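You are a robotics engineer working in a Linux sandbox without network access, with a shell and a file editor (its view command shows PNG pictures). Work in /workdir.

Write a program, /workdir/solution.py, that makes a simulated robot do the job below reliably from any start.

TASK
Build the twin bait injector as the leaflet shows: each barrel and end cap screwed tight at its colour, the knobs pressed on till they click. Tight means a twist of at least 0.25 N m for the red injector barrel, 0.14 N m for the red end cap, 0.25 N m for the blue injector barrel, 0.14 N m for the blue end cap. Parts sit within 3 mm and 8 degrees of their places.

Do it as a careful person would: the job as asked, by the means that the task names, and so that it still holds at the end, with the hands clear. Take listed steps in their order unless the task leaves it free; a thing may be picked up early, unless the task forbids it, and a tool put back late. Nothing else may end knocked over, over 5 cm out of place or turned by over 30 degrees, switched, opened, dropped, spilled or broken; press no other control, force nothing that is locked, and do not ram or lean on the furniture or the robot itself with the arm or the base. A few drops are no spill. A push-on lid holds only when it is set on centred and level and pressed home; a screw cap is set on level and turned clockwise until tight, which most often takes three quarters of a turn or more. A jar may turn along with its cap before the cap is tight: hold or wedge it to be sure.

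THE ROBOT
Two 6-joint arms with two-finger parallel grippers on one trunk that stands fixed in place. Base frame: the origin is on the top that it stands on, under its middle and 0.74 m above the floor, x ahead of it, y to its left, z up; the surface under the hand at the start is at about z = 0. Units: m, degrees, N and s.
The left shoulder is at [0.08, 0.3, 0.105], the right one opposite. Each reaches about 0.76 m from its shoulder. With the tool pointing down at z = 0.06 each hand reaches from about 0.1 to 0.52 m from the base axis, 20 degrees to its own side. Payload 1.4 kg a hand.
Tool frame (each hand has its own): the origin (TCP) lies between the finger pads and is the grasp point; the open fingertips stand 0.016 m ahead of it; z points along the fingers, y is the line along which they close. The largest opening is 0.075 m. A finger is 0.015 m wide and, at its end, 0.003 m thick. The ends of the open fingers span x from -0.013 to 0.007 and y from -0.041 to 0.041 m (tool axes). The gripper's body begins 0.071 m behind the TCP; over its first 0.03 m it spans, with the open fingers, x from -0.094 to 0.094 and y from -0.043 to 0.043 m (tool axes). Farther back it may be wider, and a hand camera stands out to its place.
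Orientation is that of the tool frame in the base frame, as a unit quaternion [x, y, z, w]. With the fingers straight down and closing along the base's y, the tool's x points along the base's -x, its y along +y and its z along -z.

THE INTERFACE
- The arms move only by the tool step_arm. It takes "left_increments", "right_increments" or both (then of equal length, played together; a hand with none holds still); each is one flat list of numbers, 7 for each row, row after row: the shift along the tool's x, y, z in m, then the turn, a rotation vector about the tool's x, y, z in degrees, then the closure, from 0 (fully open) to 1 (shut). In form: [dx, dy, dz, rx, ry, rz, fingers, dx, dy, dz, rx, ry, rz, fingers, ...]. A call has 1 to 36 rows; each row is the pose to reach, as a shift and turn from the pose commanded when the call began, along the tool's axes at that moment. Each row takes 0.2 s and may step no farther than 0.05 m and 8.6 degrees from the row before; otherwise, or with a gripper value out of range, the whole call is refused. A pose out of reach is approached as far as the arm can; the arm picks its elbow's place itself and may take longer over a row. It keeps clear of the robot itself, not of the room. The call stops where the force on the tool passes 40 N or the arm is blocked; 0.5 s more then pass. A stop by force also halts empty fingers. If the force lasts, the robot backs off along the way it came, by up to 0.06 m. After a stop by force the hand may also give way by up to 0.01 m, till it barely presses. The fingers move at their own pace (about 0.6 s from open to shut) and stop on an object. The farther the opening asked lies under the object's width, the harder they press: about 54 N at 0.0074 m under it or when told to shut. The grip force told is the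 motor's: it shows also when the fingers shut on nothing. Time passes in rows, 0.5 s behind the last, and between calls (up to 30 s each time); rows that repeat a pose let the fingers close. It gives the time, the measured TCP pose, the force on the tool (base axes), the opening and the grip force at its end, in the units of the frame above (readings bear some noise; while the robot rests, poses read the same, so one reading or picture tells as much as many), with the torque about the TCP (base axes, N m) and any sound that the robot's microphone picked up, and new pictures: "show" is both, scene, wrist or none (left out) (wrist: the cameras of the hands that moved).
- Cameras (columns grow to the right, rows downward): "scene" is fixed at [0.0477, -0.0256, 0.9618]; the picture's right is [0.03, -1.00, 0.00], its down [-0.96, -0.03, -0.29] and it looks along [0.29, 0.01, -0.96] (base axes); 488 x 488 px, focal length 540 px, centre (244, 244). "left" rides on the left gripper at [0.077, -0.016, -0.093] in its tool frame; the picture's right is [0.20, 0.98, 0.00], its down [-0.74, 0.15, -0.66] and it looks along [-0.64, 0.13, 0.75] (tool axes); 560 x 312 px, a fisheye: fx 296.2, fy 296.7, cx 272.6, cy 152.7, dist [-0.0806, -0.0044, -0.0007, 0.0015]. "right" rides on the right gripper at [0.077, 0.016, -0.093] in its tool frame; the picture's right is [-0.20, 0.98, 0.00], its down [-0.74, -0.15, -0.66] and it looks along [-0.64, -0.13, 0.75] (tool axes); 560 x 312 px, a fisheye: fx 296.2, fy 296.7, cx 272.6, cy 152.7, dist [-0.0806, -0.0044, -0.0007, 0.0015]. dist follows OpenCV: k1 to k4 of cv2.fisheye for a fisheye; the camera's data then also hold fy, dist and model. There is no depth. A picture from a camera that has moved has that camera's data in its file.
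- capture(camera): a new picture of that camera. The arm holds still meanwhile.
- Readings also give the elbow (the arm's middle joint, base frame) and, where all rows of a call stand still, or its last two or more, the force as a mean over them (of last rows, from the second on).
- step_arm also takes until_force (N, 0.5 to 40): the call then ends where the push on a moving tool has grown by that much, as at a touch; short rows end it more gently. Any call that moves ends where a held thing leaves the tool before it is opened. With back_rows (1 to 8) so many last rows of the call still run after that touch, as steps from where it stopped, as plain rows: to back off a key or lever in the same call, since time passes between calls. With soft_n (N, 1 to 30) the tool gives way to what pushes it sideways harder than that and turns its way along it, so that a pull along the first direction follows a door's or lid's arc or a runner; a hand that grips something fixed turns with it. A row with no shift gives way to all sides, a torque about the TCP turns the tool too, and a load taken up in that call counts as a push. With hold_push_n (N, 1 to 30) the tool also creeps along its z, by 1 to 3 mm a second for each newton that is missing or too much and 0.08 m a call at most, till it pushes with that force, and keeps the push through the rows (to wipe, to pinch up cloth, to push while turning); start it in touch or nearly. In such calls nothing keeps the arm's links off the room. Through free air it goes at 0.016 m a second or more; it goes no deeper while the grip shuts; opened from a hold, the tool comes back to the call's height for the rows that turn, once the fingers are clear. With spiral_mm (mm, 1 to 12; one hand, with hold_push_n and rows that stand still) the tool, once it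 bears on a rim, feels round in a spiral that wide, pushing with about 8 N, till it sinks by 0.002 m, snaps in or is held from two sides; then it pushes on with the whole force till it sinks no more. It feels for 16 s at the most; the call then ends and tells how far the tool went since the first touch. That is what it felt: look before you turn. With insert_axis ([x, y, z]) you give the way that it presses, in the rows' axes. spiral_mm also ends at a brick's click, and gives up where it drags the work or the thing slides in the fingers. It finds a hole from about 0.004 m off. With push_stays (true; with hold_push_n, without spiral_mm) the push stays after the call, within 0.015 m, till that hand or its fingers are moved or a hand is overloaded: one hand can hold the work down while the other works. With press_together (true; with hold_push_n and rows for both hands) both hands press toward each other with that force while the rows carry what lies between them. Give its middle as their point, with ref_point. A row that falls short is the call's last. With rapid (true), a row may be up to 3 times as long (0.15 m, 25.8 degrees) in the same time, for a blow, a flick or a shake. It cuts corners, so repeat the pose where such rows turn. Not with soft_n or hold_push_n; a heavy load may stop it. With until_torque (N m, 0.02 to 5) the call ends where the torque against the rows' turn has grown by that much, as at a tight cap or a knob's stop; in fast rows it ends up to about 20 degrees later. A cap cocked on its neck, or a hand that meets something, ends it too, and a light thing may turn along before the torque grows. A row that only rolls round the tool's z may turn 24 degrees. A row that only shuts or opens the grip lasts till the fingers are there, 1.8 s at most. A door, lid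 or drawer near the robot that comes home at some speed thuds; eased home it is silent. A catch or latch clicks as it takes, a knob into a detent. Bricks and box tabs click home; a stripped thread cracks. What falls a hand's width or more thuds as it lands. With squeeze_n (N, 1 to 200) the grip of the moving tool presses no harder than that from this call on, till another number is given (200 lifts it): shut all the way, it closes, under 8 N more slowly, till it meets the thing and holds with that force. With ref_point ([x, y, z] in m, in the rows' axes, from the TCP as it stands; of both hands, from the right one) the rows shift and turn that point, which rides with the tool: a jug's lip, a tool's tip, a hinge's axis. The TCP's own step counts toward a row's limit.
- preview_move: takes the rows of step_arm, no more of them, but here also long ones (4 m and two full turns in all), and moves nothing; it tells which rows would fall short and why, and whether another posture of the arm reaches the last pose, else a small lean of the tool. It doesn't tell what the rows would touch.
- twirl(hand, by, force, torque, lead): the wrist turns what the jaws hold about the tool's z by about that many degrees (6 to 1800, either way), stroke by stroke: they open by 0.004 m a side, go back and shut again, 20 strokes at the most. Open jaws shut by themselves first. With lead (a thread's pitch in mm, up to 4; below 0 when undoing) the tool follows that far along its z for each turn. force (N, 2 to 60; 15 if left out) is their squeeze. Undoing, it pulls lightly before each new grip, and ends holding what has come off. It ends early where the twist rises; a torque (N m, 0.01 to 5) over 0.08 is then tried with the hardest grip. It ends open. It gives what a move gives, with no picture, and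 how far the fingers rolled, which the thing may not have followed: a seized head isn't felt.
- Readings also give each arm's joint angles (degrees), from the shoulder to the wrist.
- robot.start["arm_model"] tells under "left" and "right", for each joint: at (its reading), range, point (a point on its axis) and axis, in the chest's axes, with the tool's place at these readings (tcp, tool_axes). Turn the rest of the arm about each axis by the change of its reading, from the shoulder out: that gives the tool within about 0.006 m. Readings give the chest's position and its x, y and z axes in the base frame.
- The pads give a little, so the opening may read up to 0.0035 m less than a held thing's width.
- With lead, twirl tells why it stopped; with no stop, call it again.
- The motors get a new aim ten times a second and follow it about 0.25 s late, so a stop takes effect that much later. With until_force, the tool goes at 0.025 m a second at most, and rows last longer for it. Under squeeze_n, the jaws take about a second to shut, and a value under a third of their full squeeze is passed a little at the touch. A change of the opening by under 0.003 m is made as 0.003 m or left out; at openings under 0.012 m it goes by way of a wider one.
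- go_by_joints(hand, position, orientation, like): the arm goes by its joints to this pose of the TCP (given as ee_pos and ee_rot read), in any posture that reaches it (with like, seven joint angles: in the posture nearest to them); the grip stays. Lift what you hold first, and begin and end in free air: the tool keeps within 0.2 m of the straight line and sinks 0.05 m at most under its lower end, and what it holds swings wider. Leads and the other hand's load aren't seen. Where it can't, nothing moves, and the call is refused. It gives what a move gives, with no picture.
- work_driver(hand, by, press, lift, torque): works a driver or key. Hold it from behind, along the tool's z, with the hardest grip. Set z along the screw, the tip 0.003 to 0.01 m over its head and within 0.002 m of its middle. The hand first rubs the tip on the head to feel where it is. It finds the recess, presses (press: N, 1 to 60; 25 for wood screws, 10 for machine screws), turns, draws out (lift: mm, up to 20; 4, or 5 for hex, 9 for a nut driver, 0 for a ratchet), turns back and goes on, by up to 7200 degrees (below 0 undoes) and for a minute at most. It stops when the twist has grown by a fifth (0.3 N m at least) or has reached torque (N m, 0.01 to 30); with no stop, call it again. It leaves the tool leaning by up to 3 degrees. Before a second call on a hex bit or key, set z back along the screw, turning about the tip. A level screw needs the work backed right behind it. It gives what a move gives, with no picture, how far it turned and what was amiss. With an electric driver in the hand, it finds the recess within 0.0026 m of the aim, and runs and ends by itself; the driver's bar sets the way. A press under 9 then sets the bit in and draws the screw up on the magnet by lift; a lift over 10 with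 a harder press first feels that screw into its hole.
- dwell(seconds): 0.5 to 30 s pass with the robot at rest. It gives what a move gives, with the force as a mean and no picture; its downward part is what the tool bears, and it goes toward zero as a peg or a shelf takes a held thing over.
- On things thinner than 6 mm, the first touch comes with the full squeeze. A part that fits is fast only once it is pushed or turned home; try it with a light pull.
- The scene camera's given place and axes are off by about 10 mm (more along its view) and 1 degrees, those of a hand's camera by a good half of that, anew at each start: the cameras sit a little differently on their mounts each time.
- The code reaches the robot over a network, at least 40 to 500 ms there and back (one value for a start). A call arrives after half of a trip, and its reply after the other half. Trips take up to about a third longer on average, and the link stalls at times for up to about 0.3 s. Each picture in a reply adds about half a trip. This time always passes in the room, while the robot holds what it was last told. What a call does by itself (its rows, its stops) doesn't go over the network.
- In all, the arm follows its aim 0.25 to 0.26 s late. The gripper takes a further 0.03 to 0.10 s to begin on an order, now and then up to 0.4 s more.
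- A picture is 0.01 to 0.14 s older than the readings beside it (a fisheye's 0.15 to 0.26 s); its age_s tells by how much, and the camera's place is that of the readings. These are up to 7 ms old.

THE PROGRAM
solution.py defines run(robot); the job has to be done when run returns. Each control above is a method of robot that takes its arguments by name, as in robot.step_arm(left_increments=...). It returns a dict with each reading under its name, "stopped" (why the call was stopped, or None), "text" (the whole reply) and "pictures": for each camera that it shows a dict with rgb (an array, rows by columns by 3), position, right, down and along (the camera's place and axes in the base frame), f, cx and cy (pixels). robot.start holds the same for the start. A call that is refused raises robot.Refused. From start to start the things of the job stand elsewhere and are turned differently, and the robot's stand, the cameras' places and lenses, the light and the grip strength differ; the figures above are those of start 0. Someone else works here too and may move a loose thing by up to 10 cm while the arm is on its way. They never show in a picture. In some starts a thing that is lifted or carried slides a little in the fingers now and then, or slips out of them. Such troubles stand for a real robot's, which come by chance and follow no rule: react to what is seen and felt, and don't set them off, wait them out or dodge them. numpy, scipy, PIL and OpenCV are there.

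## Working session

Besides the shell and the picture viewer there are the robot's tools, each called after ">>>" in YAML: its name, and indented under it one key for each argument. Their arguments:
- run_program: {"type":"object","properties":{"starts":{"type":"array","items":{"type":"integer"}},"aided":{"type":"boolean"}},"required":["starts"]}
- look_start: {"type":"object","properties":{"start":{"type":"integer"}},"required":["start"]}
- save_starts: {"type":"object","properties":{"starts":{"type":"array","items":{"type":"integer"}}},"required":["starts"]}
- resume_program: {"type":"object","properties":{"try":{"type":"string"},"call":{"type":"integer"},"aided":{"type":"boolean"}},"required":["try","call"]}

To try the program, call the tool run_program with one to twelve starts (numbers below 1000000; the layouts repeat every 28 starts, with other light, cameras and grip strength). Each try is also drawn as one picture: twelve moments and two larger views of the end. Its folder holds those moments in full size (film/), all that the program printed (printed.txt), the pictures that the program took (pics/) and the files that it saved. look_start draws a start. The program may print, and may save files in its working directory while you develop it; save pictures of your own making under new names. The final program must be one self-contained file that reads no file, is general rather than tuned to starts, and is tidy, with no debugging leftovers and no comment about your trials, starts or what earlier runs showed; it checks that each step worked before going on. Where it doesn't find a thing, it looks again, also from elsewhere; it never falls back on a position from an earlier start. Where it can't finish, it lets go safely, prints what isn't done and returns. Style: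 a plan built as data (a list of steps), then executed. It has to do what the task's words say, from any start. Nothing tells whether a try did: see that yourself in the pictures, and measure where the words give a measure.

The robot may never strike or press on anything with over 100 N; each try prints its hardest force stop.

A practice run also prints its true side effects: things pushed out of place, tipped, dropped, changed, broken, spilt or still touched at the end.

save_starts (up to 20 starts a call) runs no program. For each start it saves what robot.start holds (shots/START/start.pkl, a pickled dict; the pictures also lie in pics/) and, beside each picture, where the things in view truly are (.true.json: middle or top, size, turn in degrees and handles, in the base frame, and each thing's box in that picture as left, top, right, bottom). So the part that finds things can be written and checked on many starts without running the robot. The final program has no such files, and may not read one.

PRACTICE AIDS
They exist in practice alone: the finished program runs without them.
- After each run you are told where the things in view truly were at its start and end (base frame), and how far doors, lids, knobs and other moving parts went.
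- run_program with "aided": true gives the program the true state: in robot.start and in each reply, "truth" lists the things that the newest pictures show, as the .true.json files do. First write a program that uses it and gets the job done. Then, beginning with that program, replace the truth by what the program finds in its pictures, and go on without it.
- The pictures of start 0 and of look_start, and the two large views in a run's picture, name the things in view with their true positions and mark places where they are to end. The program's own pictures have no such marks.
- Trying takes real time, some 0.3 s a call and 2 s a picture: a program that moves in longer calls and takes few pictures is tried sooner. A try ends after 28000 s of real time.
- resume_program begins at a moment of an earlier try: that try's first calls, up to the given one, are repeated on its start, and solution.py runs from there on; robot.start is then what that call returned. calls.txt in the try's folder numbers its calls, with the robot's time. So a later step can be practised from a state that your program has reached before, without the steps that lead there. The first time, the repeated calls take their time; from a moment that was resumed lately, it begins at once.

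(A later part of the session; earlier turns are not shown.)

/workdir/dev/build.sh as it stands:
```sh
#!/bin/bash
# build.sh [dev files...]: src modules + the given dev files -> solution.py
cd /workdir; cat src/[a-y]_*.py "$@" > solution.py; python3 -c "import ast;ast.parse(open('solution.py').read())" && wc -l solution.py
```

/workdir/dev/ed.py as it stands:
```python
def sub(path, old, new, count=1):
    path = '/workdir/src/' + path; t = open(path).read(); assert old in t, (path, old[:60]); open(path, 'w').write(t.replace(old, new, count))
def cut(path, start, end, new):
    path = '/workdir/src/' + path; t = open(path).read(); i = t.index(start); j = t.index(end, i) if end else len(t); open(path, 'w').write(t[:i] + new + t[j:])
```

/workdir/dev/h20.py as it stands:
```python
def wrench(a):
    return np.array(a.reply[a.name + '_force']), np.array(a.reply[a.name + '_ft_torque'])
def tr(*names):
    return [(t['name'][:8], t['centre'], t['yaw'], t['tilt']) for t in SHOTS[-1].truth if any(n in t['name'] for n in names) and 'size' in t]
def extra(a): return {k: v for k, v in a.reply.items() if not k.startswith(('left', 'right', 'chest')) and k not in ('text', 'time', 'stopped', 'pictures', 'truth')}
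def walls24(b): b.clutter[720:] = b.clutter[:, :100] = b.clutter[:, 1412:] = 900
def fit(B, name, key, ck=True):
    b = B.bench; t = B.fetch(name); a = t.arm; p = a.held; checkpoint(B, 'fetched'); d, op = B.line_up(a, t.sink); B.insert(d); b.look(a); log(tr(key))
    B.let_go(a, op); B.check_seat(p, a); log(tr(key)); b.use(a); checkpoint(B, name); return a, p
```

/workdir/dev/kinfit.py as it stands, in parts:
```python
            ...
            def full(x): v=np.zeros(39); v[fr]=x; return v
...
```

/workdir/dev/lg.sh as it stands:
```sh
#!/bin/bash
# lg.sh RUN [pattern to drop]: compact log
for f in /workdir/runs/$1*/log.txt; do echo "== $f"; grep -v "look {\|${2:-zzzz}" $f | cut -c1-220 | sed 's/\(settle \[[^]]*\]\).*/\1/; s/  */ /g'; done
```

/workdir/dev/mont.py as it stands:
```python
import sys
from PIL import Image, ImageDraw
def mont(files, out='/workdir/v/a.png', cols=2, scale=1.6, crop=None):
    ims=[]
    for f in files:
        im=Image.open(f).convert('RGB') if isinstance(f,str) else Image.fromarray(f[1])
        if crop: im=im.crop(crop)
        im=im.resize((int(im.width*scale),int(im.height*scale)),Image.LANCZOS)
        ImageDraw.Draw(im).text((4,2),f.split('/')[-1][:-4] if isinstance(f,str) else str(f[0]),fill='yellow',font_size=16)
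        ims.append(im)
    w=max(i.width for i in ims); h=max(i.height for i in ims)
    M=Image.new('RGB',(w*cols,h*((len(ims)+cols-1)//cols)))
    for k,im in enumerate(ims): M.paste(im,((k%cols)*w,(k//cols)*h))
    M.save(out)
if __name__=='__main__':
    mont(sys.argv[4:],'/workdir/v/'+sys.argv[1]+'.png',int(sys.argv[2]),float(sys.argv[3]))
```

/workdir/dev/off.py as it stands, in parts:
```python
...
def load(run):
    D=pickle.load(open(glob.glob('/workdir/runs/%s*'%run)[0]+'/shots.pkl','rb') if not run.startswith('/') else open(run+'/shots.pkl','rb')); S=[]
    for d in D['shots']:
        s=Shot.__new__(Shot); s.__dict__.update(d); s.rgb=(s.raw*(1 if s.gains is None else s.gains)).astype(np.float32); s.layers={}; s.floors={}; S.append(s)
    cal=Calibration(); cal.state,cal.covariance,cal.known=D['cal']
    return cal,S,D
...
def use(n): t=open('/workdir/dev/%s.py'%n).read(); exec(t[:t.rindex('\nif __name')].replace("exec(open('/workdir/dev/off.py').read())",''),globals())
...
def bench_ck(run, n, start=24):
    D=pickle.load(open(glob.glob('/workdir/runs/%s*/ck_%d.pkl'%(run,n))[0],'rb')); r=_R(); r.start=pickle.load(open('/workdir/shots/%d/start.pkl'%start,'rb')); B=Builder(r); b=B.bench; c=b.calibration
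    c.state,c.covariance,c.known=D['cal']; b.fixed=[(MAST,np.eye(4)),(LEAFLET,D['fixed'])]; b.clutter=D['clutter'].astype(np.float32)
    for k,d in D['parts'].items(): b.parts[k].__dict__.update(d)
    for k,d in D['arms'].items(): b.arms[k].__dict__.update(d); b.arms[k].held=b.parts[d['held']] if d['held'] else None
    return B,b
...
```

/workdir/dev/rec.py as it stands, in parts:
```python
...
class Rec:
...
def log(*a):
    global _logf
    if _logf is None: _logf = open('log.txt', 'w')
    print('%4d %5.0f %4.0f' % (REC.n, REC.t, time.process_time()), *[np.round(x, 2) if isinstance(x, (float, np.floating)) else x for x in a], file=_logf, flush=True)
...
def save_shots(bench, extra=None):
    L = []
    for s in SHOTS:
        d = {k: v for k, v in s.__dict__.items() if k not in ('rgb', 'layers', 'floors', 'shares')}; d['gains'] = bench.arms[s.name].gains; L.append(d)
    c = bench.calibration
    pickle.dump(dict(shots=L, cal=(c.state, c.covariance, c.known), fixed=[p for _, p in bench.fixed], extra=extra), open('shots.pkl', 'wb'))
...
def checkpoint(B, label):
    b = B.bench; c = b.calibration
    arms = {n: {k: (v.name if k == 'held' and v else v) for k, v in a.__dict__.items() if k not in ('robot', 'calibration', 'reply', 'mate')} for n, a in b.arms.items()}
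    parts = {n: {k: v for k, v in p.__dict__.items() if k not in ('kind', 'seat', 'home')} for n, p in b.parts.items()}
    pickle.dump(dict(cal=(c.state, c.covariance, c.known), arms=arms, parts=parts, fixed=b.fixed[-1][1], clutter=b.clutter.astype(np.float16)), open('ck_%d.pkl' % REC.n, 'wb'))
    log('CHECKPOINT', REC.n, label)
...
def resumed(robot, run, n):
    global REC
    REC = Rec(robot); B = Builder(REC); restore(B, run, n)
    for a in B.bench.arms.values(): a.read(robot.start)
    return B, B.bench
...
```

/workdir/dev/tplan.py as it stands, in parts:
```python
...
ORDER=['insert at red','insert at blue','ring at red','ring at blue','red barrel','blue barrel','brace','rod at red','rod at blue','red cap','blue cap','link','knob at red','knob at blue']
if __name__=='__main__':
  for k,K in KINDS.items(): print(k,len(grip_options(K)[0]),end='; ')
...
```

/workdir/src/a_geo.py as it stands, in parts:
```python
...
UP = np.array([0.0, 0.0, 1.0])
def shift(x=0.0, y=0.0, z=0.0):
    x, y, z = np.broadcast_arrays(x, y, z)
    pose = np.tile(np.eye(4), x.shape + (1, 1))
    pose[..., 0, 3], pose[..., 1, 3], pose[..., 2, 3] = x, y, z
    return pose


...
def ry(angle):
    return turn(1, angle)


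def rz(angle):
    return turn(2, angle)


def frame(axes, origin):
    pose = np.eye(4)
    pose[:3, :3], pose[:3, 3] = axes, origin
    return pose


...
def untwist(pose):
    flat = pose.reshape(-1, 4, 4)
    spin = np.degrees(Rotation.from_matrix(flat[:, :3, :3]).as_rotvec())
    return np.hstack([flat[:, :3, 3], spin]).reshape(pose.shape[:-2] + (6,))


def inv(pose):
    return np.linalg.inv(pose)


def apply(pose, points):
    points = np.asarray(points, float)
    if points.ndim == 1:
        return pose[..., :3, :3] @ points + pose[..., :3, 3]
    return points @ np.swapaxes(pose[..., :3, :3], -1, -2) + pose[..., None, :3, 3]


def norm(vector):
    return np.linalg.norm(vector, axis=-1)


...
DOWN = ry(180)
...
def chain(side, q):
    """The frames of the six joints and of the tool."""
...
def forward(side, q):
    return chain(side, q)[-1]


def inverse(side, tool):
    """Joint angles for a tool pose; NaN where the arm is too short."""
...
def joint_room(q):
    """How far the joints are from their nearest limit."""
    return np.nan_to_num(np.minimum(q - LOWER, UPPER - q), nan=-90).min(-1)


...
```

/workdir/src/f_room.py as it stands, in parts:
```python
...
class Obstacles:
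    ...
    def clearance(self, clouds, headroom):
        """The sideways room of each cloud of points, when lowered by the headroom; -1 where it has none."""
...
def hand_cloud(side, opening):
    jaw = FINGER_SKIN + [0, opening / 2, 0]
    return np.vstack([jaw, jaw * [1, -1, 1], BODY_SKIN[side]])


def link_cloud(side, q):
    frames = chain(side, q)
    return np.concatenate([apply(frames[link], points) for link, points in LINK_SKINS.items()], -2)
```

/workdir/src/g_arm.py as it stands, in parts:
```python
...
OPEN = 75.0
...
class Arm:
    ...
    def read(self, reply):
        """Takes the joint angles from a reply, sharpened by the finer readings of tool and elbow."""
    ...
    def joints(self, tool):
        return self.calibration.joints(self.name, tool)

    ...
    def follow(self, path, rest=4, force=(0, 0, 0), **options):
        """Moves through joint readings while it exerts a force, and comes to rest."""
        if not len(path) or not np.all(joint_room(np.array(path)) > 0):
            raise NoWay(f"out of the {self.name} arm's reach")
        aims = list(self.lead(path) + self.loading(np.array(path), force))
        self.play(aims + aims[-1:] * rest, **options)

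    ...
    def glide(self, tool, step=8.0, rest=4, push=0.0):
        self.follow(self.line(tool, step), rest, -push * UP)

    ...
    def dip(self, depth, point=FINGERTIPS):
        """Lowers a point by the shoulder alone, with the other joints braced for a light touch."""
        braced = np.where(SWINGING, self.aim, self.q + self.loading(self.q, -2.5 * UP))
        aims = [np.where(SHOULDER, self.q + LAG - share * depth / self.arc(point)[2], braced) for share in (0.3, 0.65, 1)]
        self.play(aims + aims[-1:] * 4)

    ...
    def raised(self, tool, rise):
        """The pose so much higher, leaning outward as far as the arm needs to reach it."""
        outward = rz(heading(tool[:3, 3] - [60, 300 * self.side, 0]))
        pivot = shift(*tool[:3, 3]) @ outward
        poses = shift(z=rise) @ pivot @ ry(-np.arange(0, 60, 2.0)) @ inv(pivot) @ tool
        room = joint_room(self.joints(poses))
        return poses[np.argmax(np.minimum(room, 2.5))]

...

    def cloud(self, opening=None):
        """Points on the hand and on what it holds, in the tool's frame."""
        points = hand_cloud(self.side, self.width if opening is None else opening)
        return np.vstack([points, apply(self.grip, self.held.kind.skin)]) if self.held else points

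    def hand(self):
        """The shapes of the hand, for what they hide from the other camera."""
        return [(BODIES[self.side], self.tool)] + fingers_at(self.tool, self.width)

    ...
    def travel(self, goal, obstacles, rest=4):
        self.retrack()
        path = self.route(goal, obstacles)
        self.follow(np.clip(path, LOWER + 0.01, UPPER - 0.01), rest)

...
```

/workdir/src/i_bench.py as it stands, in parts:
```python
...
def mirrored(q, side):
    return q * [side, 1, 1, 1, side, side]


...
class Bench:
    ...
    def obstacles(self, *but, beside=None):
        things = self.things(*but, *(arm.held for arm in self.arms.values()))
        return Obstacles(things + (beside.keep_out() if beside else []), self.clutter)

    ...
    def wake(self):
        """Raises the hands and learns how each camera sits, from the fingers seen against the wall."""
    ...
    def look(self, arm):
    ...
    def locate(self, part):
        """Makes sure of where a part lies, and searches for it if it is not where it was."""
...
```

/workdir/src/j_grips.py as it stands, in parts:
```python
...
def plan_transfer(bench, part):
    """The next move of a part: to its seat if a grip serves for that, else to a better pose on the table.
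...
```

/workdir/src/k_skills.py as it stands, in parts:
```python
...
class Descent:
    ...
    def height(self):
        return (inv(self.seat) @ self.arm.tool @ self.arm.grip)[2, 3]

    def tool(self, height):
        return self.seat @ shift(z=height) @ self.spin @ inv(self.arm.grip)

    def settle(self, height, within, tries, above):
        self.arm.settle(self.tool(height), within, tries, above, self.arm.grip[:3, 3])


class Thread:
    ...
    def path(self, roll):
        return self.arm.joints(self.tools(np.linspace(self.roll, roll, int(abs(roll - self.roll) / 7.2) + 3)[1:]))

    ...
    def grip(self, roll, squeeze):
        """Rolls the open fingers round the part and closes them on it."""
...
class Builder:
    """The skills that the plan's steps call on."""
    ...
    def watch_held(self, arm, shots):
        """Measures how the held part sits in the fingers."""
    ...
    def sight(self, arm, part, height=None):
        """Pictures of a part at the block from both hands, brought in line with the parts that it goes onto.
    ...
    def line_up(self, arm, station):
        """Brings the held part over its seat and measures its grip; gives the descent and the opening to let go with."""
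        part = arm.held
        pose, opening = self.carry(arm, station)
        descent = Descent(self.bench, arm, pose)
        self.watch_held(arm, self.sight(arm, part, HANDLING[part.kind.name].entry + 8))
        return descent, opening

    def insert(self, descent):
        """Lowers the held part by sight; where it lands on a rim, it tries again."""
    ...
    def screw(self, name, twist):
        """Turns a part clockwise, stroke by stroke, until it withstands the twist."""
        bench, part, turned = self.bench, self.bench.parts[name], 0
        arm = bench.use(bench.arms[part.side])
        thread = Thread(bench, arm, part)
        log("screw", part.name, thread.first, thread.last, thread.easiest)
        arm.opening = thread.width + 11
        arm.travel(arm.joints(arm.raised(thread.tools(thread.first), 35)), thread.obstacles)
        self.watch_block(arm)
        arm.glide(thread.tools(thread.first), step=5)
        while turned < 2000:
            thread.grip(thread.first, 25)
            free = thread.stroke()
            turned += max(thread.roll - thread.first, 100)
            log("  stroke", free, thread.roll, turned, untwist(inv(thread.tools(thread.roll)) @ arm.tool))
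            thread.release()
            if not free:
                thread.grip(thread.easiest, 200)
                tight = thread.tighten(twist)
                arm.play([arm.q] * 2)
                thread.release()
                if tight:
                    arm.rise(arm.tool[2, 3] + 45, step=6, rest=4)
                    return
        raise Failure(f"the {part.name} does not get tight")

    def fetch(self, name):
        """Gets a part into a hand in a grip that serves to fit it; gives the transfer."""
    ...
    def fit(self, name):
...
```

```bash
cd /workdir; cat > /tmp/t.py <<'EOF'
exec(open('/workdir/dev/off.py').read())
B,b=bench_ck('052',811); cal,S,D=load('052')
b.calibration.state=cal.state
p=b.parts['link']; a=b.arms['right']; a.q=S[-1].q; a.aim=a.q.copy()
print(p.pose, a.q, a.width, a.opening)
t=plan_transfer(b,p); tool=t.start@inv(t.grip); top=apply(p.pose,p.kind.rim)[:,2].max()
h=a.raised(tool,max(top+32-tool[2,3],30)); q=a.joints(h); ob=b.obstacles()
print(tool,h,q,a.joints(tool),joint_room(q),t.opening)
for qq in (a.q,q,a.joints(tool)):
  print(ob.clearance(apply(b.calibration.tool('right',qq[None]),a.cloud()),0), ob.clearance(link_cloud(-1,qq[None]),10))
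  c=apply(b.calibration.tool('right',qq),a.cloud()); print(c[c[:,2]<ob.height(c)][:5])
  c=link_cloud(-1,qq); print(c[c[:,2]-10<ob.height(c)][:5])
EOF
python3 /tmp/t.py; grep -n "^MAST\|^LINK_SKINS\|^KEEP_OUT" -A3 src/b_shapes.py
```

```text
[[   0.06    1.      0.01  170.84]
 [  -1.      0.06    0.   -262.6 ]
 [   0.     -0.01    1.     20.43]
 [   0.      0.      0.      1.  ]] [ -6.7  -10.13 131.46  70.44  16.41   7.4 ] 52.8 52.6
[[   0.05   -1.     -0.03  171.09]
 [  -0.94   -0.06    0.34 -264.16]
 [  -0.34    0.01   -0.94   32.24]
 [   0.      0.      0.      1.  ]] [[   0.05   -1.     -0.03  171.09]
 [  -0.94   -0.06    0.34 -264.16]
 [  -0.34    0.01   -0.94   62.24]
 [   0.      0.      0.      1.  ]] [ 10.47 -36.32 142.51  71.47  20.91  81.7 ] [ 10.49 -35.42 149.02  64.05  20.91  81.68] 16.525716051082625 35.8
[16.] [16.]
[]
[]
[-1.] [16.]
[[ 120.44 -298.17  128.35]
 [ 117.4  -243.29  142.27]
 [ 118.52 -240.29  134.15]
 [ 117.81 -249.29  146.1 ]
 [ 117.87 -251.73  140.12]]
[]
[-1.] [16.]
[[ 120.43 -298.17   98.35]
 [ 117.4  -243.29  112.26]
 [ 118.52 -240.29  104.15]
 [ 117.81 -249.29  116.1 ]
 [ 117.87 -251.73  110.12]]
[]
120:MAST = Shape([cylinder(60, 0, 600), box(-20, 120, 240, 360, 0, 150), box(-20, 120, -360, -240, 0, 150)], edged=0)
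121-
122-
123-def barrel_shape(colour):
--
184:KEEP_OUT = {1: Shape([box(-70, 70, -70, 70, 0, 264)], edged=0), 2: Shape([box(-40, 300, -70, 70, -20, 110)], edged=0),
185-            6: Shape([box(-120, 130, -72, 72, -280, -60), box(-50, 50, -60, 60, -60, 20)], edged=0)}
186:LINK_SKINS = {2: skin([box(20, 245, -36, 36, 20, 96)], 30), 3: skin([box(-42, 80, -42, 42, -112, 36)], 25)}
```

```bash
cd /workdir; cat > /tmp/ed1.py <<'EOF'
import sys; sys.path.insert(0,'dev')
from ed import *
cut('g_arm.py','    def cloud(self, opening=None):','    def hand(self):','''    def cloud(self):
        """Points on the hand and on what it holds, in the tool's frame."""
        if self.held:
            return np.vstack([hand_cloud(self.side, self.width), apply(self.grip, self.held.kind.skin)])
        return hand_cloud(self.side, self.opening)

''')
sub('k_skills.py','turned += max(thread.roll - thread.first, 100)','turned += max(thread.roll - thread.first, 45)')
EOF
python3 /tmp/ed1.py; cat > dev/e24.py <<'EOF'
def run(robot):
    B, b = resumed(robot, '052_start24', 811)
    try:
        a, p = fit(B, 'link', 'link')
        t = B.fetch('knob at red'); a = t.arm; checkpoint(B, 'fetched')
        d, op = B.line_up(a, t.sink); checkpoint(B, 'lined')
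        a.glide(d.tool(18), step=4, rest=0); d.settle(10, 1.0, 1, 3.5); B.watch_held(a, B.sight(a, a.held)); d.settle(10, .27, 7, 3.5); checkpoint(B, 'settled')
        a.dip(d.height - 10 + 6, a.grip[:3, 3]); log('dipped', d.height, untwist(inv(d.tool(d.height)) @ a.tool), wrench(a), extra(a)); b.look(a); log(tr('knob'))
        for f in (3, 6, 10, 14, 18, 22, 26, 30):
            a.follow([a.joints(d.tool(d.height - 1))], rest=3, force=-f * UP); log(f, d.height, untwist(inv(d.tool(d.height)) @ a.tool), wrench(a), extra(a), a.reply['text'].split('chest axes')[1][55:])
            if 'click' in a.reply['text']: log(a.reply['text']); break
        b.look(a); log(tr('knob', 'link', 'rod'))
    except Exception: log(traceback.format_exc()[-1000:])
    save_shots(b)
EOF
dev/build.sh dev/rec.py dev/h20.py dev/e24.py
```

```text
2319 solution.py
```

>>> resume_program:
  try: "052_start24"
  call: 811
  aided: true

```text
start 24: the program ran to its end; ended at 1915 s after 14 calls; force stops 0; side effects: twin link is still touched; picture: runs/053_start24/film.png
truly, at the start (base frame, m): blending block middle [0.288, 0.044, 0.024], turned -152.0 degrees; nozzle insert middle [0.24, 0.371, 0.01], turned -84.0 degrees; seal ring middle [0.274, 0.301, 0.023], turned -90.0 degrees; plunger rod middle [0.397, 0.225, 0.067], turned -90.0 degrees; barrel brace middle [0.217, 0.264, 0.024], turned -90.0 degrees; nozzle insert middle [0.31, -0.145, 0.01], turned 46.0 degrees; seal ring middle [0.236, -0.294, 0.023], turned -86.0 degrees; plunger rod middle [0.354, -0.21, 0.067], turned -86.0 degrees; link bar middle [0.177, -0.259, 0.024], turned -86.0 degrees; red injector barrel middle [0.397, 0.301, 0.055], turned -90.0 degrees; red end cap middle [0.313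, 0.367, 0.008], turned 126.0 degrees; push knob middle [0.342, 0.266, 0.023], turned 98.0 degrees; blue injector barrel middle [0.38, -0.304, 0.031], turned -167.0 degrees; blue end cap middle [0.312, -0.34, 0.015], turned -160.0 degrees; push knob middle [0.249, -0.124, 0.012], turned 174.0 degrees; injector parts board middle [0.309, 0.263, 0.012], turned -90.0 degrees
truly, at the end (base frame, m): blending block middle [0.228, 0.026, 0.024], turned -90.0 degrees; plunger rod middle [0.228, 0.06, 0.112], turned -127.0 degrees; barrel brace middle [0.228, 0.027, 0.084], turned -90.0 degrees; plunger rod middle [0.228, -0.008, 0.112], turned -43.0 degrees; link bar middle [0.187, -0.259, 0.024], turned -86.0 degrees; red injector barrel middle [0.228, 0.06, 0.08], turned -77.0 degrees; red end cap middle [0.228, 0.06, 0.121], turned -2.0 degrees; push knob middle [0.342, 0.266, 0.023], turned 98.0 degrees; blue injector barrel middle [0.228, -0.008, 0.08], turned -10.0 degrees; blue end cap middle [0.228, -0.008, 0.121], turned -4.0 degrees; push knob middle [0.249, -0.124, 0.012], turned 174.0 degrees; injector parts board middle [0.268, -0.254, 0.012], turned -86.0 degrees; blue t-shirt middle [0.304, 0.537, 0.03], its own corners (two of the hem, then the upper outer ends) [[0.338, 0.65, 0.003], [0.246, 0.542, 0.002], [0.261, 0.528, 0.014], [0.379, 0.576, 0.001]], the middle of its top edge [0.275, 0.474, 0.005], 19% lying open; injector parts board middle [0.309, 0.263, 0.012], turned -90.0 degrees; striped lure body middle [0.393, 0.79, 0.036], turned -90.0 degrees
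```

```bash
cd /workdir; dev/lg.sh 053 'settle \|stroke True'
```

```text
== /workdir/runs/053_start24/log.txt
 815 1885 3 inspect link 2 0.5 0.13 [ 171.02 -261.47 21.25] 1.69 -1.4
 817 1891 3 inspect link 3 0.55 0.17 [ 171.03 -261.53 21.09] 1.37 2.02
 817 1891 4 plan link right -1.48 True [224.02 25.25 149.2 ] [ 2.55 0. 11.64 -0. -160. -0. ]
 819 1897 4 take link 0.97 [-0. 0. 0.13] [ 0.71 0.44 -0.62]
 825 1915 4 gripped 0.8 0.5 19.8 [ -1.01 0. -13.18 0.23 0. 180. ]
 825 1915 4 Traceback (most recent call last):
 File "solution.py", line 2309, in run
 a, p = fit(B, 'link', 'link')
 ~~~^^^^^^^^^^^^^^^^^^^
 File "solution.py", line 2304, in fit
 b = B.bench; t = B.fetch(name); a = t.arm; p = a.held; checkpoint(B, 'fetched'); d, op = B.line_up(a, t.sink); B.insert(d); b.look(a); log(tr(key))
 ~~~~~~~^^^^^^
 File "solution.py", line 2219, in fetch
 self.take(part, transfer)
 ~~~~~~~~~^^^^^^^^^^^^^^^^
 File "solution.py", line 2038, in take
 raise Failure(f"the {part.name} was not gripped")
<run_path>.Failure: the link was not gripped
```

```bash
cd /workdir; grep settle runs/053_start24/log.txt; tail -12 runs/053_start24/calls.txt | cut -c1-200; ls runs/053_start24/pics | tail -3; python3 -c "
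from PIL import Image; import glob
f=sorted(glob.glob('runs/053_start24/pics/*png'))[-1]; a=Image.open(f); g=sorted(glob.glob('runs/053_start24/film/*'))[-1]; print(g); b=Image.open(g); print(b.size)
m=Image.new('RGB',(560+b.size[0],max(312,b.size[1])));m.paste(a,(0,0));m.paste(b,(560,0));m.save('v/a.png')"
```

```text
 821  1903    4   settle [ 4.23 -3.   14.15] [ 0.17 -0.5   0.5  -0.28  0.27  0.5 ]
 822  1906    4   settle [ 6.45 -2.04 13.73] [ 0.27 -0.5   0.5  -0.29  0.48  0.5 ]
 823  1909    4   settle [ 6.88 -1.54 13.87] [ 0.32 -0.5   0.5  -0.25  0.5   0.5 ]
 824  1912    4   settle [ 7.43 -1.57 13.75] [ 0.5  -0.5   0.5  -0.18  0.5   0.5 ]
814 1884.7 s step_arm
815 1884.9 s capture
816 1891.3 s step_arm
817 1891.5 s capture
818 1896.9 s step_arm
819 1897.1 s capture
820 1899.5 s step_arm
821 1902.7 s step_arm
822 1905.8 s step_arm
823 1909.0 s step_arm
824 1912.2 s step_arm
825 1914.8 s step_arm
895_right.png
897_right.json
897_right.png
runs/053_start24/film/11_1915s.png
(640, 400)
```

View /workdir/v/a.png

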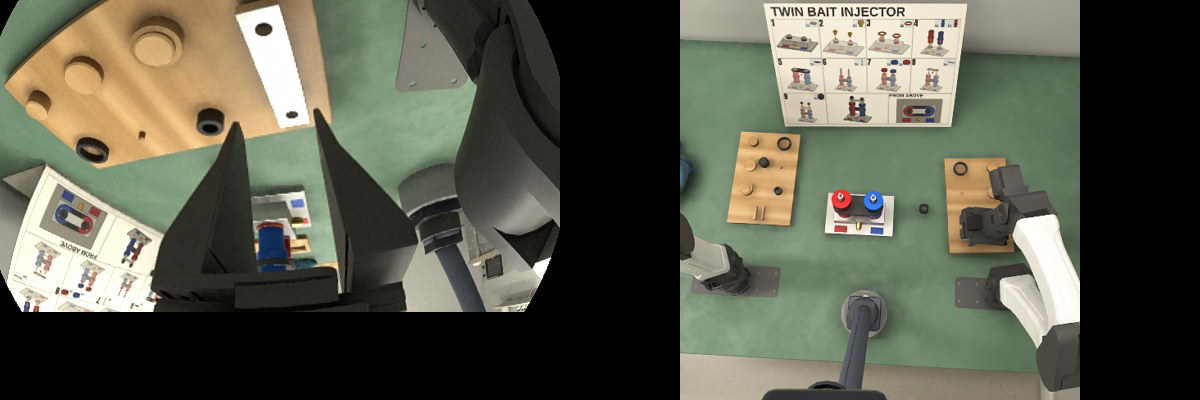

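```bash
cd /workdir; grep -n "^LOWER\|^UPPER\|def joint_room" -A2 src/a_geo.py; sed -n '/^def chain/,/^def inverse/p' src/a_geo.py; cat > dev/e25.py <<'EOF'
def preview(a, qs):
    steps = untwist(inv(forward(a.side, a.aim)) @ forward(a.side, np.array(qs))) / [1000, 1000, 1000, 1, 1, 1]
    o = a.robot.preview_move(**{a.name + '_increments': np.column_stack([steps, np.full(len(qs), 1 - a.opening / OPEN)]).ravel().tolist()})
    return o
def run(robot):
    B, b = resumed(robot, '052_start24', 811)
    try:
        p = b.parts['link']; b.locate(p); t = plan_transfer(b, p); a = t.arm; tool = t.start @ inv(t.grip); a.opening = t.opening
        a.travel(a.joints(a.raised(tool, 30)), b.obstacles()); log(a.aim, a.q); log(a.reply['text']); checkpoint(B, 'hover')
        qs = a.joints(shift(z=np.arange(25, -6, -5)) @ tool); log(qs)
        o = preview(a, qs); log(o.keys()); log(o['text'])
        a.glide(tool); log(a.aim, a.q); log(a.reply['text'])
    except Exception: log(traceback.format_exc()[-1000:])
EOF
dev/build.sh dev/rec.py dev/h20.py dev/e25.py
```

```text
128:LOWER = np.array([-140, -88, 2, -88, -88, -118.0])
129:UPPER = np.array([140, 118, 175, 88, 88, 118.0])
130-JOINT_AXES = (2, 1, 1, 1, 0, 2)
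131-FLANGE_TO_TOOL = shift(-44, 0, -166.3) @ DOWN
--
169:def joint_room(q):
170-    """How far the joints are from their nearest limit."""
171-    return np.nan_to_num(np.minimum(q - LOWER, UPPER - q), nan=-90).min(-1)
def chain(side, q):
    """The frames of the six joints and of the tool."""
    q = np.moveaxis(np.asarray(q, float), -1, 0)
    steps = [shift(60, 300 * side, 105) @ rz(q[0]), shift(x=20) @ ry(q[1]), shift(z=264) @ ry(q[2] - 90),
             shift(245, 0, 60) @ ry(q[3] - 90), shift(z=-74) @ rx(q[4]), rz(q[5]), FLANGE_TO_TOOL]
    frames = steps[:1]
    for step in steps[1:]:
        frames.append(frames[-1] @ step)
    return frames


def forward(side, q):
    return chain(side, q)[-1]


def inverse(side, tool):
2318 solution.py
```

>>> resume_program:
  try: "052_start24"
  call: 811
  aided: true

```text
start 24: the program ran to its end; ended at 1900 s after 9 calls; force stops 0; side effects: twin link is still touched; picture: runs/054_start24/film.png
truly, at the start (base frame, m): blending block middle [0.288, 0.044, 0.024], turned -152.0 degrees; nozzle insert middle [0.24, 0.371, 0.01], turned -84.0 degrees; seal ring middle [0.274, 0.301, 0.023], turned -90.0 degrees; plunger rod middle [0.397, 0.225, 0.067], turned -90.0 degrees; barrel brace middle [0.217, 0.264, 0.024], turned -90.0 degrees; nozzle insert middle [0.31, -0.145, 0.01], turned 46.0 degrees; seal ring middle [0.236, -0.294, 0.023], turned -86.0 degrees; plunger rod middle [0.354, -0.21, 0.067], turned -86.0 degrees; link bar middle [0.177, -0.259, 0.024], turned -86.0 degrees; red injector barrel middle [0.397, 0.301, 0.055], turned -90.0 degrees; red end cap middle [0.313, 0.367, 0.008], turned 126.0 degrees; push knob middle [0.342, 0.266, 0.023], turned 98.0 degrees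; blue injector barrel middle [0.38, -0.304, 0.031], turned -167.0 degrees; blue end cap middle [0.312, -0.34, 0.015], turned -160.0 degrees; push knob middle [0.249, -0.124, 0.012], turned 174.0 degrees; injector parts board middle [0.309, 0.263, 0.012], turned -90.0 degrees
truly, at the end (base frame, m): blending block middle [0.228, 0.026, 0.024], turned -90.0 degrees; plunger rod middle [0.228, 0.06, 0.112], turned -127.0 degrees; barrel brace middle [0.228, 0.027, 0.084], turned -90.0 degrees; seal ring middle [0.229, -0.008, 0.036], turned -66.0 degrees; plunger rod middle [0.228, -0.008, 0.112], turned -43.0 degrees; link bar middle [0.178, -0.259, 0.024], turned -88.0 degrees; red injector barrel middle [0.228, 0.06, 0.08], turned -77.0 degrees; red end cap middle [0.228, 0.06, 0.121], turned -2.0 degrees; push knob middle [0.342, 0.266, 0.023], turned 98.0 degrees; blue injector barrel middle [0.228, -0.008, 0.08], turned -10.0 degrees; blue end cap middle [0.228, -0.008, 0.121], turned -4.0 degrees; push knob middle [0.249, -0.124, 0.012], turned 174.0 degrees; injector parts board middle [0.268, -0.254, 0.012], turned -86.0 degrees; blue t-shirt middle [0.304, 0.537, 0.03], its own corners (two of the hem, then the upper outer ends) [[0.338, 0.65, 0.003], [0.246, 0.542, 0.002], [0.261, 0.528, 0.014], [0.379, 0.576, 0.001]], the middle of its top edge [0.275, 0.474, 0.005], 19% lying open; injector parts board middle [0.309, 0.263, 0.012], turned -90.0 degrees; striped lure body middle [0.393, 0.79, 0.036], turned -90.0 degrees
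```

```bash
cd /workdir; grep -v "look {\|^left_\|^chest\|^right_e\|^right_g" runs/054*/log.txt | cut -c1-600
```

```text
 815  1884    2 inspect link 2 0.53 0.23 [ 171.11 -261.49   20.97] 1.34 -1.64
 817  1891    3 inspect link 3 0.58 0.16 [ 171.1  -261.55   20.9 ] 1.04 1.72
 818  1896    3 [ 11.42 -38.21 143.66  71.89  21.45  81.75] [ 11.53 -36.19 140.51  71.56  20.19  78.  ]
 818  1896    3 time: 1896.5
right_force: [2.0, -1.5, 1.2]
right_ft_torque: [-0.05, 0.0, -0.06]
right_joint angles: [11.6, -36.2, 0.0, 140.5, 71.6, 69.8, -78.0]
right hand out of reach, approached as far as the arm can: row 17 (row 17: the arm would meet the robot's body; short by 0.013 m and 2.0 degrees)
right joints allow a turn about the tool's z of: [40.0, -30.0]
 818  1896    3 CHECKPOINT 818 hover
 818  1896    3 [[ 11.01 -37.16 143.86  70.    20.85  81.21]
 [ 11.01 -37.08 144.96  68.81  20.85  81.2 ]
 [ 11.02 -36.96 146.06  67.6   20.85  81.2 ]
 [ 11.02 -36.82 147.15  66.36  20.85  81.2 ]
 [ 11.02 -36.63 148.23  65.1   20.85  81.19]
 [ 11.03 -36.41 149.3   63.81  20.85  81.19]
 [ 11.03 -36.16 150.35  62.49  20.85  81.18]]
 819  1896    3 dict_keys(['stopped', 'text', 'every row is in reach', 'truth', 'pictures'])
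 819  1896    3 every row is in reach
 820  1900    3 [ 10.61 -37.41 150.22  63.09  21.45  81.73] [ 10.37 -35.94 146.96  63.71  20.42  79.31]
 820  1900    3 time: 1899.5
right_force: [-0.6, 1.3, 1.4]
right_mean force: [-0.36, 1.13, 1.78]
right_ft_torque: [-0.07, 0.04, -0.05]
right_joint angles: [10.4, -36.0, 0.0, 147.0, 63.7, 69.6, -79.3]
right joints allow a turn about the tool's z of: [40.0, -30.0]
```

```bash
cd /workdir; cat > dev/e25.py <<'EOF'
def preview(a, qs):
    steps = untwist(inv(forward(a.side, a.aim)) @ forward(a.side, np.array(qs))) / [1000, 1000, 1000, 1, 1, 1]
    return a.robot.preview_move(**{a.name + '_increments': np.column_stack([steps, np.full(len(qs), 1 - a.opening / OPEN)]).ravel().tolist()})
def run(robot):
    global REC
    REC = Rec(robot); B = Builder(REC); b = B.bench; b.wake(); out = []
    rng = np.random.default_rng(0)
    try:
        for k in range(900):
            a = b.arms['right' if k % 3 else 'left']
            while True:
                centre = np.array([60, 300 * a.side]) if k % 5 else np.zeros(2)
                way = rng.uniform(-70, 50) * a.side if k % 5 else rng.uniform(0, 60) * a.side
                z = rng.uniform(5, 260); R = rz(rng.uniform(0, 360)); R = R @ ry(rng.uniform(0, 60)) @ inv(R) @ rz(rng.uniform(0, 360)) @ DOWN
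                r = np.linspace(290, 50, 31); xy = centre + np.outer(r, [np.cos(np.radians(way)), np.sin(np.radians(way))])
                qs = inverse(a.side, shift(*xy.T, z) @ R); ok = np.cumprod(joint_room(qs) > 1) > 0
                if ok.sum() > 15: break
            qs = qs[ok]; lead = np.linspace(a.aim, qs[0], 6)[1:-1]; a.opening = rng.choice([10, 40, 75])
            try: o = preview(a, np.vstack([lead, qs])); out.append((a.side, qs, a.opening, o['text']))
            except robot.Refused as e: log(e)
    except Exception: log(traceback.format_exc()[-1000:])
    pickle.dump(out, open('prev.pkl', 'wb'))
EOF
dev/build.sh dev/rec.py dev/h20.py dev/e25.py
```

```text
2327 solution.py
```

>>> run_program:
  starts: [24]
  aided: true

```text
start 24: the program ran to its end; ended at 241 s after 908 calls; force stops 0; side effects: none; picture: runs/055_start24/film.png
truly, at the start (base frame, m): blending block middle [0.288, 0.044, 0.024], turned -152.0 degrees; nozzle insert middle [0.24, 0.371, 0.01], turned -84.0 degrees; seal ring middle [0.274, 0.301, 0.023], turned -90.0 degrees; plunger rod middle [0.397, 0.225, 0.067], turned -90.0 degrees; barrel brace middle [0.217, 0.264, 0.024], turned -90.0 degrees; nozzle insert middle [0.31, -0.145, 0.01], turned 46.0 degrees; seal ring middle [0.236, -0.294, 0.023], turned -86.0 degrees; plunger rod middle [0.354, -0.21, 0.067], turned -86.0 degrees; link bar middle [0.177, -0.259, 0.024], turned -86.0 degrees; red injector barrel middle [0.397, 0.301, 0.055], turned -90.0 degrees; red end cap middle [0.313, 0.367, 0.008], turned 126.0 degrees; push knob middle [0.342, 0.266, 0.023], turned 98.0 degrees; blue injector barrel middle [0.38, -0.304, 0.031], turned -167.0 degrees; blue end cap middle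 [0.312, -0.34, 0.015], turned -160.0 degrees; push knob middle [0.249, -0.124, 0.012], turned 174.0 degrees; injector parts board middle [0.309, 0.263, 0.012], turned -90.0 degrees
truly, at the end (base frame, m): blending block middle [0.288, 0.044, 0.024], turned -152.0 degrees; nozzle insert middle [0.24, 0.371, 0.01], turned -84.0 degrees; seal ring middle [0.274, 0.301, 0.023], turned -90.0 degrees; plunger rod middle [0.397, 0.225, 0.067], turned -90.0 degrees; barrel brace middle [0.217, 0.264, 0.024], turned -90.0 degrees; nozzle insert middle [0.31, -0.145, 0.01], turned 46.0 degrees; seal ring middle [0.236, -0.294, 0.023], turned -86.0 degrees; plunger rod middle [0.354, -0.21, 0.067], turned -86.0 degrees; link bar middle [0.177, -0.259, 0.024], turned -86.0 degrees; red injector barrel middle [0.397, 0.301, 0.055], turned -90.0 degrees; red end cap middle [0.313, 0.367, 0.008], turned 126.0 degrees; push knob middle [0.342, 0.266, 0.023], turned 98.0 degrees; blue injector barrel middle [0.38, -0.304, 0.031], turned -167.0 degrees; blue end cap middle [0.312, -0.34, 0.015], turned -160.0 degrees; push knob middle [0.249, -0.124, 0.012], turned 174.0 degrees; blue t-shirt middle [0.304, 0.537, 0.03], its own corners (two of the hem, then the upper outer ends) [[0.338, 0.65, 0.003], [0.246, 0.542, 0.002], [0.261, 0.528, 0.014], [0.379, 0.576, 0.001]], the middle of its top edge [0.275, 0.474, 0.005], 19% lying open
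```

```bash
cd /workdir; tail -3 runs/055*/log.txt; python3 -c "
import pickle,glob,re,collections
D=pickle.load(open(glob.glob('runs/055*/prev.pkl')[0],'rb')); print(len(D))
for d in D[:4]: print(d[0],len(d[1]),d[3][:500])
print(collections.Counter(m for d in D for m in re.findall(r'row \d+: ([^;]*);',d[3])[:1]))"; sed -n 150,186p src/b_shapes.py
```

```text
900
1 31 left hand would fall short: row 32, 33, 34, 35 (row 32: the arm would meet the robot's body; short by 0.01 m and 0.0 degrees; no clear posture reaches the last pose from here)
-1 18 every row is in reach
-1 25 right hand would fall short: row 29 (row 29: the arm would meet the robot's body; short by 0.007 m and 0.0 degrees; no clear posture reaches the last pose from here; it does with the tool turned by [15.0, 3.0, 1.0] degrees about the base axes)
1 24 every row is in reach
Counter({"the arm would meet the robot's body": 594, 'joint 6 at its end (1 is at the shoulder)': 21, 'joint 4 at its end (1 is at the shoulder)': 1})
FINGERS = {side: Shape([FINGER_TIP * [1, side, 1], FINGER_ROOT * [1, side, 1]], edged=0) for side in (1, -1)}


def fingers_at(tool, opening):
    return [(shape, tool @ shift(y=side * opening / 2)) for side, shape in FINGERS.items()]


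def gripper_body(side):
    """The gripper without its fingers, with its camera and that camera's stalk, a little oversize."""
    return [box(-96, 9, -47, 47, -103, -69), cylinder(34, -200, -100, x=-44),
            box(68, 108, -18 * side - 20, -18 * side + 20, -127, -86),
            np.vstack([box(-15, -10, -14, 14, -150, -118), box(75, 80, -18 * side - 10, -18 * side + 10, -125, -100)])]


def thinned(points, spacing):
    return points[np.unique((points / spacing).round(), axis=0, return_index=True)[1]]


def skin(solids, spacing):
    """Points on the surfaces of convex solids."""
    points = []
    for solid in solids:
        hull = ConvexHull(solid)
        points += [solid[hull.vertices]]
        for a, b, c in solid[hull.simplices]:
            count = int(np.ceil(2 * max(norm(b - a), norm(c - a), norm(c - b)) / spacing))
            u, v = np.indices((count + 1, count + 1)).reshape(2, -1, 1) / count
            points.append((a + u * (b - a) + v * (c - a))[(u + v)[:, 0] <= 1])
    return thinned(np.vstack(points), spacing)


FINGER_SKIN = np.vstack([FINGER_TIP, skin([FINGER_TIP], 3.5), FINGER_ROOT, skin([FINGER_ROOT], 9)])
BODY_SKIN = {side: skin(gripper_body(side), 13) for side in (1, -1)}
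BODIES = {side: Shape(gripper_body(side), edged=0) for side in (1, -1)}
KEEP_OUT = {1: Shape([box(-70, 70, -70, 70, 0, 264)], edged=0), 2: Shape([box(-40, 300, -70, 70, -20, 110)], edged=0),
            6: Shape([box(-120, 130, -72, 72, -280, -60), box(-50, 50, -60, 60, -60, 20)], edged=0)}
LINK_SKINS = {2: skin([box(20, 245, -36, 36, 20, 96)], 30), 3: skin([box(-42, 80, -42, 42, -112, 36)], 25)}tail: cannot open 'runs/055*/log.txt' for reading: No such file or directory
```

```bash
cd /workdir; cat > dev/selfc.py <<'EOF'
exec(open('/workdir/dev/off.py').read())
import re
D=pickle.load(open(glob.glob('/workdir/runs/055*/prev.pkl')[0],'rb'))
Bd=[];Fr=[]
for k,(side,qs,op,t) in enumerate(D):
    qs=mirrored(qs,side)
    m=re.search(r'\(row (\d+): ([^;]*); short by ([\d.]+) m and ([\d.]+)',t)
    if not m: Fr+=[(q,op,k%5==0) for q in qs[::-1][:6]]; continue
    r=int(m.group(1))-5
    if r<1 or 'body' not in m.group(2): continue
    s=min(float(m.group(3))*1000,8)/8
    Bd.append((qs[r]+(qs[r-1]-qs[r])*s,op,k%5==0,side,float(m.group(3))*1000)); Fr+=[(q,op,k%5==0) for q in qs[:r][::-1][:4]]
QB=np.array([b[0] for b in Bd]); QF=np.array([f[0] for f in Fr]); mast=np.array([b[2] for b in Bd]); mastF=np.array([f[2] for f in Fr])
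if __name__=='__main__':
  print(len(Bd),len(Fr),mast.sum(),np.percentile([b[4] for b in Bd],[0,10,50,90,100]))
  import matplotlib; matplotlib.use('Agg'); import matplotlib.pyplot as P
  f,ax=P.subplots(1,3,figsize=(15,6))
  # occupancy of free hand clouds: turret frame
  for a,(link,sel) in zip(ax,((0,~mastF),(1,~mastF),(-1,mastF))):
    fr=chain(1,QF[sel]); T=(inv(fr[link])@fr[-1]) if link>=0 else fr[-1]
    c=apply(T,hand_cloud(1,10)[::3]).reshape(-1,3)
    if link>=0: c=c[np.abs(c[:,1])<25]; a.plot(c[:,0],c[:,2],',',alpha=.4); a.set_xlim(-20,160)
    else: a.plot(np.hypot(c[:,0],c[:,1]),c[:,2],',',alpha=.4); a.set_xlim(0,160)
    a.set_aspect(1); a.grid()
  P.savefig('v/a.png',dpi=70)
EOF
python3 dev/selfc.py
```

```text
582 4026 100 [ 3.  4.  7. 10. 12.]Traceback (most recent call last):
  File "/workdir/dev/selfc.py", line 16, in <module>
    import matplotlib; matplotlib.use('Agg'); import matplotlib.pyplot as P
    ^^^^^^^^^^^^^^^^^
ModuleNotFoundError: No module named 'matplotlib'
```

View /workdir/v/a.png

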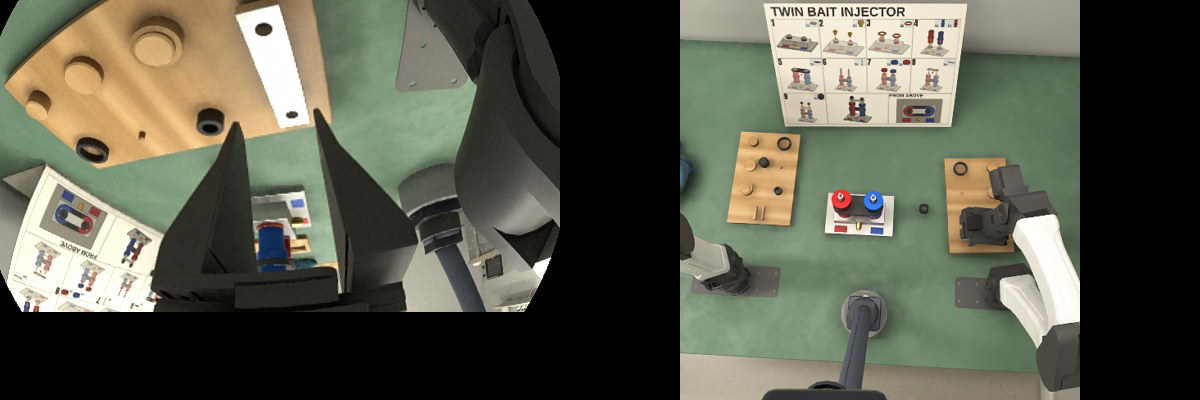

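```bash
cd /workdir; python3 - <<'EOF'
t=open('dev/selfc.py').read(); i=t.index("  import matplotlib")
t=t[:i]+'''  ims=[]
  for link,sel in ((0,~mastF),(1,~mastF),(-1,mastF)):
    fr=chain(1,QF[sel]); T=(inv(fr[link])@fr[-1]) if link>=0 else fr[-1]
    c=apply(T,hand_cloud(1,10)[::2]).reshape(-1,3)
    if link>=0: c=c[np.abs(c[:,1])<25]; xy=c[:,[0,2]]
    else: xy=np.c_[np.hypot(c[:,0],c[:,1]),c[:,2]-105]
    H=np.histogram2d(xy[:,1],xy[:,0],[np.arange(-120,300,2),np.arange(-40,200,2)])[0][::-1]
    im=cv2.resize(np.uint8(255-np.clip(H*40,0,200)),None,fx=2,fy=2,interpolation=0); im=cv2.cvtColor(im,8)
    im[::20]=im[::20]*.8; im[:,::20]=im[:,::20]*.8; im[300]=im[:,40]=(0,0,255); ims.append(im)
  cv2.imwrite('v/a.png',np.hstack(ims))
'''
open('dev/selfc.py','w').write(t)
EOF
python3 dev/selfc.py
```

```text
582 4026 100 [ 3.  4.  7. 10. 12.]
```

View /workdir/v/a.png

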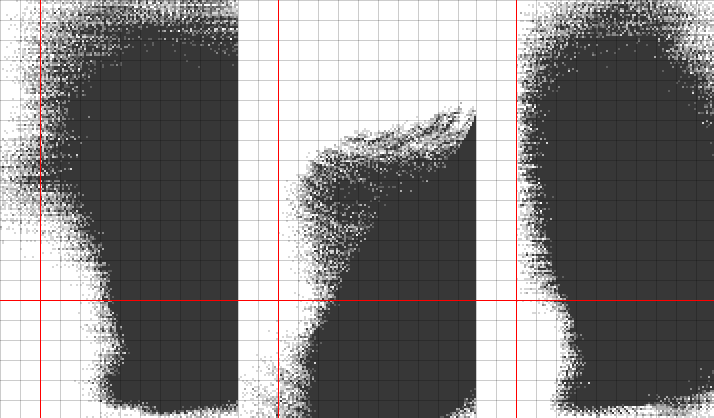

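```bash
cd /workdir; cat > /tmp/t.py <<'EOF'
t=open('/workdir/dev/selfc.py').read(); exec(t[:t.index("if __name__")])
from scipy.optimize import least_squares
def prep(Q):
    fr=chain(1,Q); return inv(fr[0])@fr[-1], inv(fr[1])@fr[-1], fr[-1]
PB=prep(QB[~mast]); PF=prep(QF[~mastF][::2])
cl=hand_cloud(1,10)
def seg(p,a,b):
    d=b-a; s=np.clip((p-a)@d/(d@d),0,1); return norm(p-a-s[...,None]*d)
for name,P in (('B',PB),('F',PF)):
    c0=apply(P[0],cl); c1=apply(P[1],cl)
    d0=seg(c0,np.array([0,0,-105.]),np.array([0,0,-40.])); d1=seg(c1,np.array([0,-20,0.]),np.array([0,20,0.])); d2=seg(c1,np.array([0,0,0.]),np.array([0,0,264.]))
    m=np.stack([d0.min(1)-65,d1.min(1)-55,d2.min(1)-45]); print(name,np.percentile(m.min(0),[0,1,10,25,50,75,90,99,100]),np.bincount(m.argmin(0)))
    if name=='B':
        g=m.min(0); 
        for k in np.argsort(-g)[:25]:
            j=m[:,k].argmin(); d=(d0,d1,d2)[j][k]; print(round(g[k]),j,cl[d.argmin()].round(),QB[~mast][k].round(),np.array([b[1] for b in Bd])[~mast][k])
P=prep(QB[mast]); c=apply(P[2],cl); r=np.hypot(c[...,0],c[...,1]); print('mast',np.percentile(r.min(1),[0,10,50,90,99,100]))
EOF
python3 /tmp/t.py
```

```text
B [-38.84 -36.29 -27.5  -20.48   0.13  10.78  19.5   45.92  74.05] [ 17 393  72]
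74 2 [ 108.  -38. -127.] [-94.  33. 105.  65.  49.  -5.] 10
74 2 [ 108.  -38. -127.] [-90.  33. 113.  72.  29. -35.] 10
57 1 [108.   2. -86.] [-96.   4. 124.  77.  49.  72.] 10
50 1 [  9. -47. -69.] [ -50.    2.  132.   75.  -21. -101.] 75
46 1 [  9. -47. -69.] [-69.   6. 135.  66.   2. -75.] 75
46 1 [-59.  47. -71.] [ 78.   3. 138.  67. -31.  76.] 75
43 1 [  9.  47. -69.] [ 81.  24. 131.  76. -28.  41.] 75
40 1 [ -29.  -47. -103.] [-60.  -5. 149.  50.  29. -81.] 10
39 1 [  9.  47. -86.] [ 80.  -5. 144.  53. -16.  64.] 10
37 1 [ -29.  -47. -103.] [-69. -21. 153.  43.  24. -85.] 75
37 1 [  9. -47. -69.] [-46.  -8. 132.  79. -19. -96.] 10
37 1 [  9. -47. -69.] [-81.  -6. 135.  70.   8. -67.] 75
37 2 [ 108.  -38. -127.] [-101.   -5.  124.   59.   58.  -13.] 10
36 1 [  9.  47. -69.] [-63.  -3. 138.  63.  16.  76.] 40
36 1 [  9. -47. -69.] [-92.  -4. 134.  67.  13. -45.] 40
34 1 [-28. -47. -85.] [-54.  -3. 146.  57.  24. -77.] 75
34 1 [   9.  -47. -103.] [-68. -27. 152.  43.  -9. -78.] 75
31 0 [-9. -9. 11.] [-52.  12. 137.  71.   6. -77.] 40
30 1 [  9.  47. -69.] [-13.  25. 138.  65. -29.  36.] 75
29 1 [  9. -47. -85.] [-80. -21. 144.  55.   2. -61.] 40
29 0 [108.   2. -86.] [-67. -10. 140.  54.  49.  54.] 75
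25 1 [  7.  19. -27.] [ 26. -40. 130.  86.  11.  89.] 10
25 1 [  9.  47. -69.] [ 72.  -1. 140.  65. -23.  55.] 75
24 1 [  7. -19. -27.] [-53. -30. 131.  85. -13. -86.] 10
24 1 [  9.  47. -86.] [ 74. -19. 145.  52. -13.  36.] 75
F [-35.22 -30.68 -16.68  -1.89  19.66  39.36  68.64 112.32 132.82] [  27 1110  483]
mast [  0.64   2.7   21.86  70.77 198.96 216.13]
```

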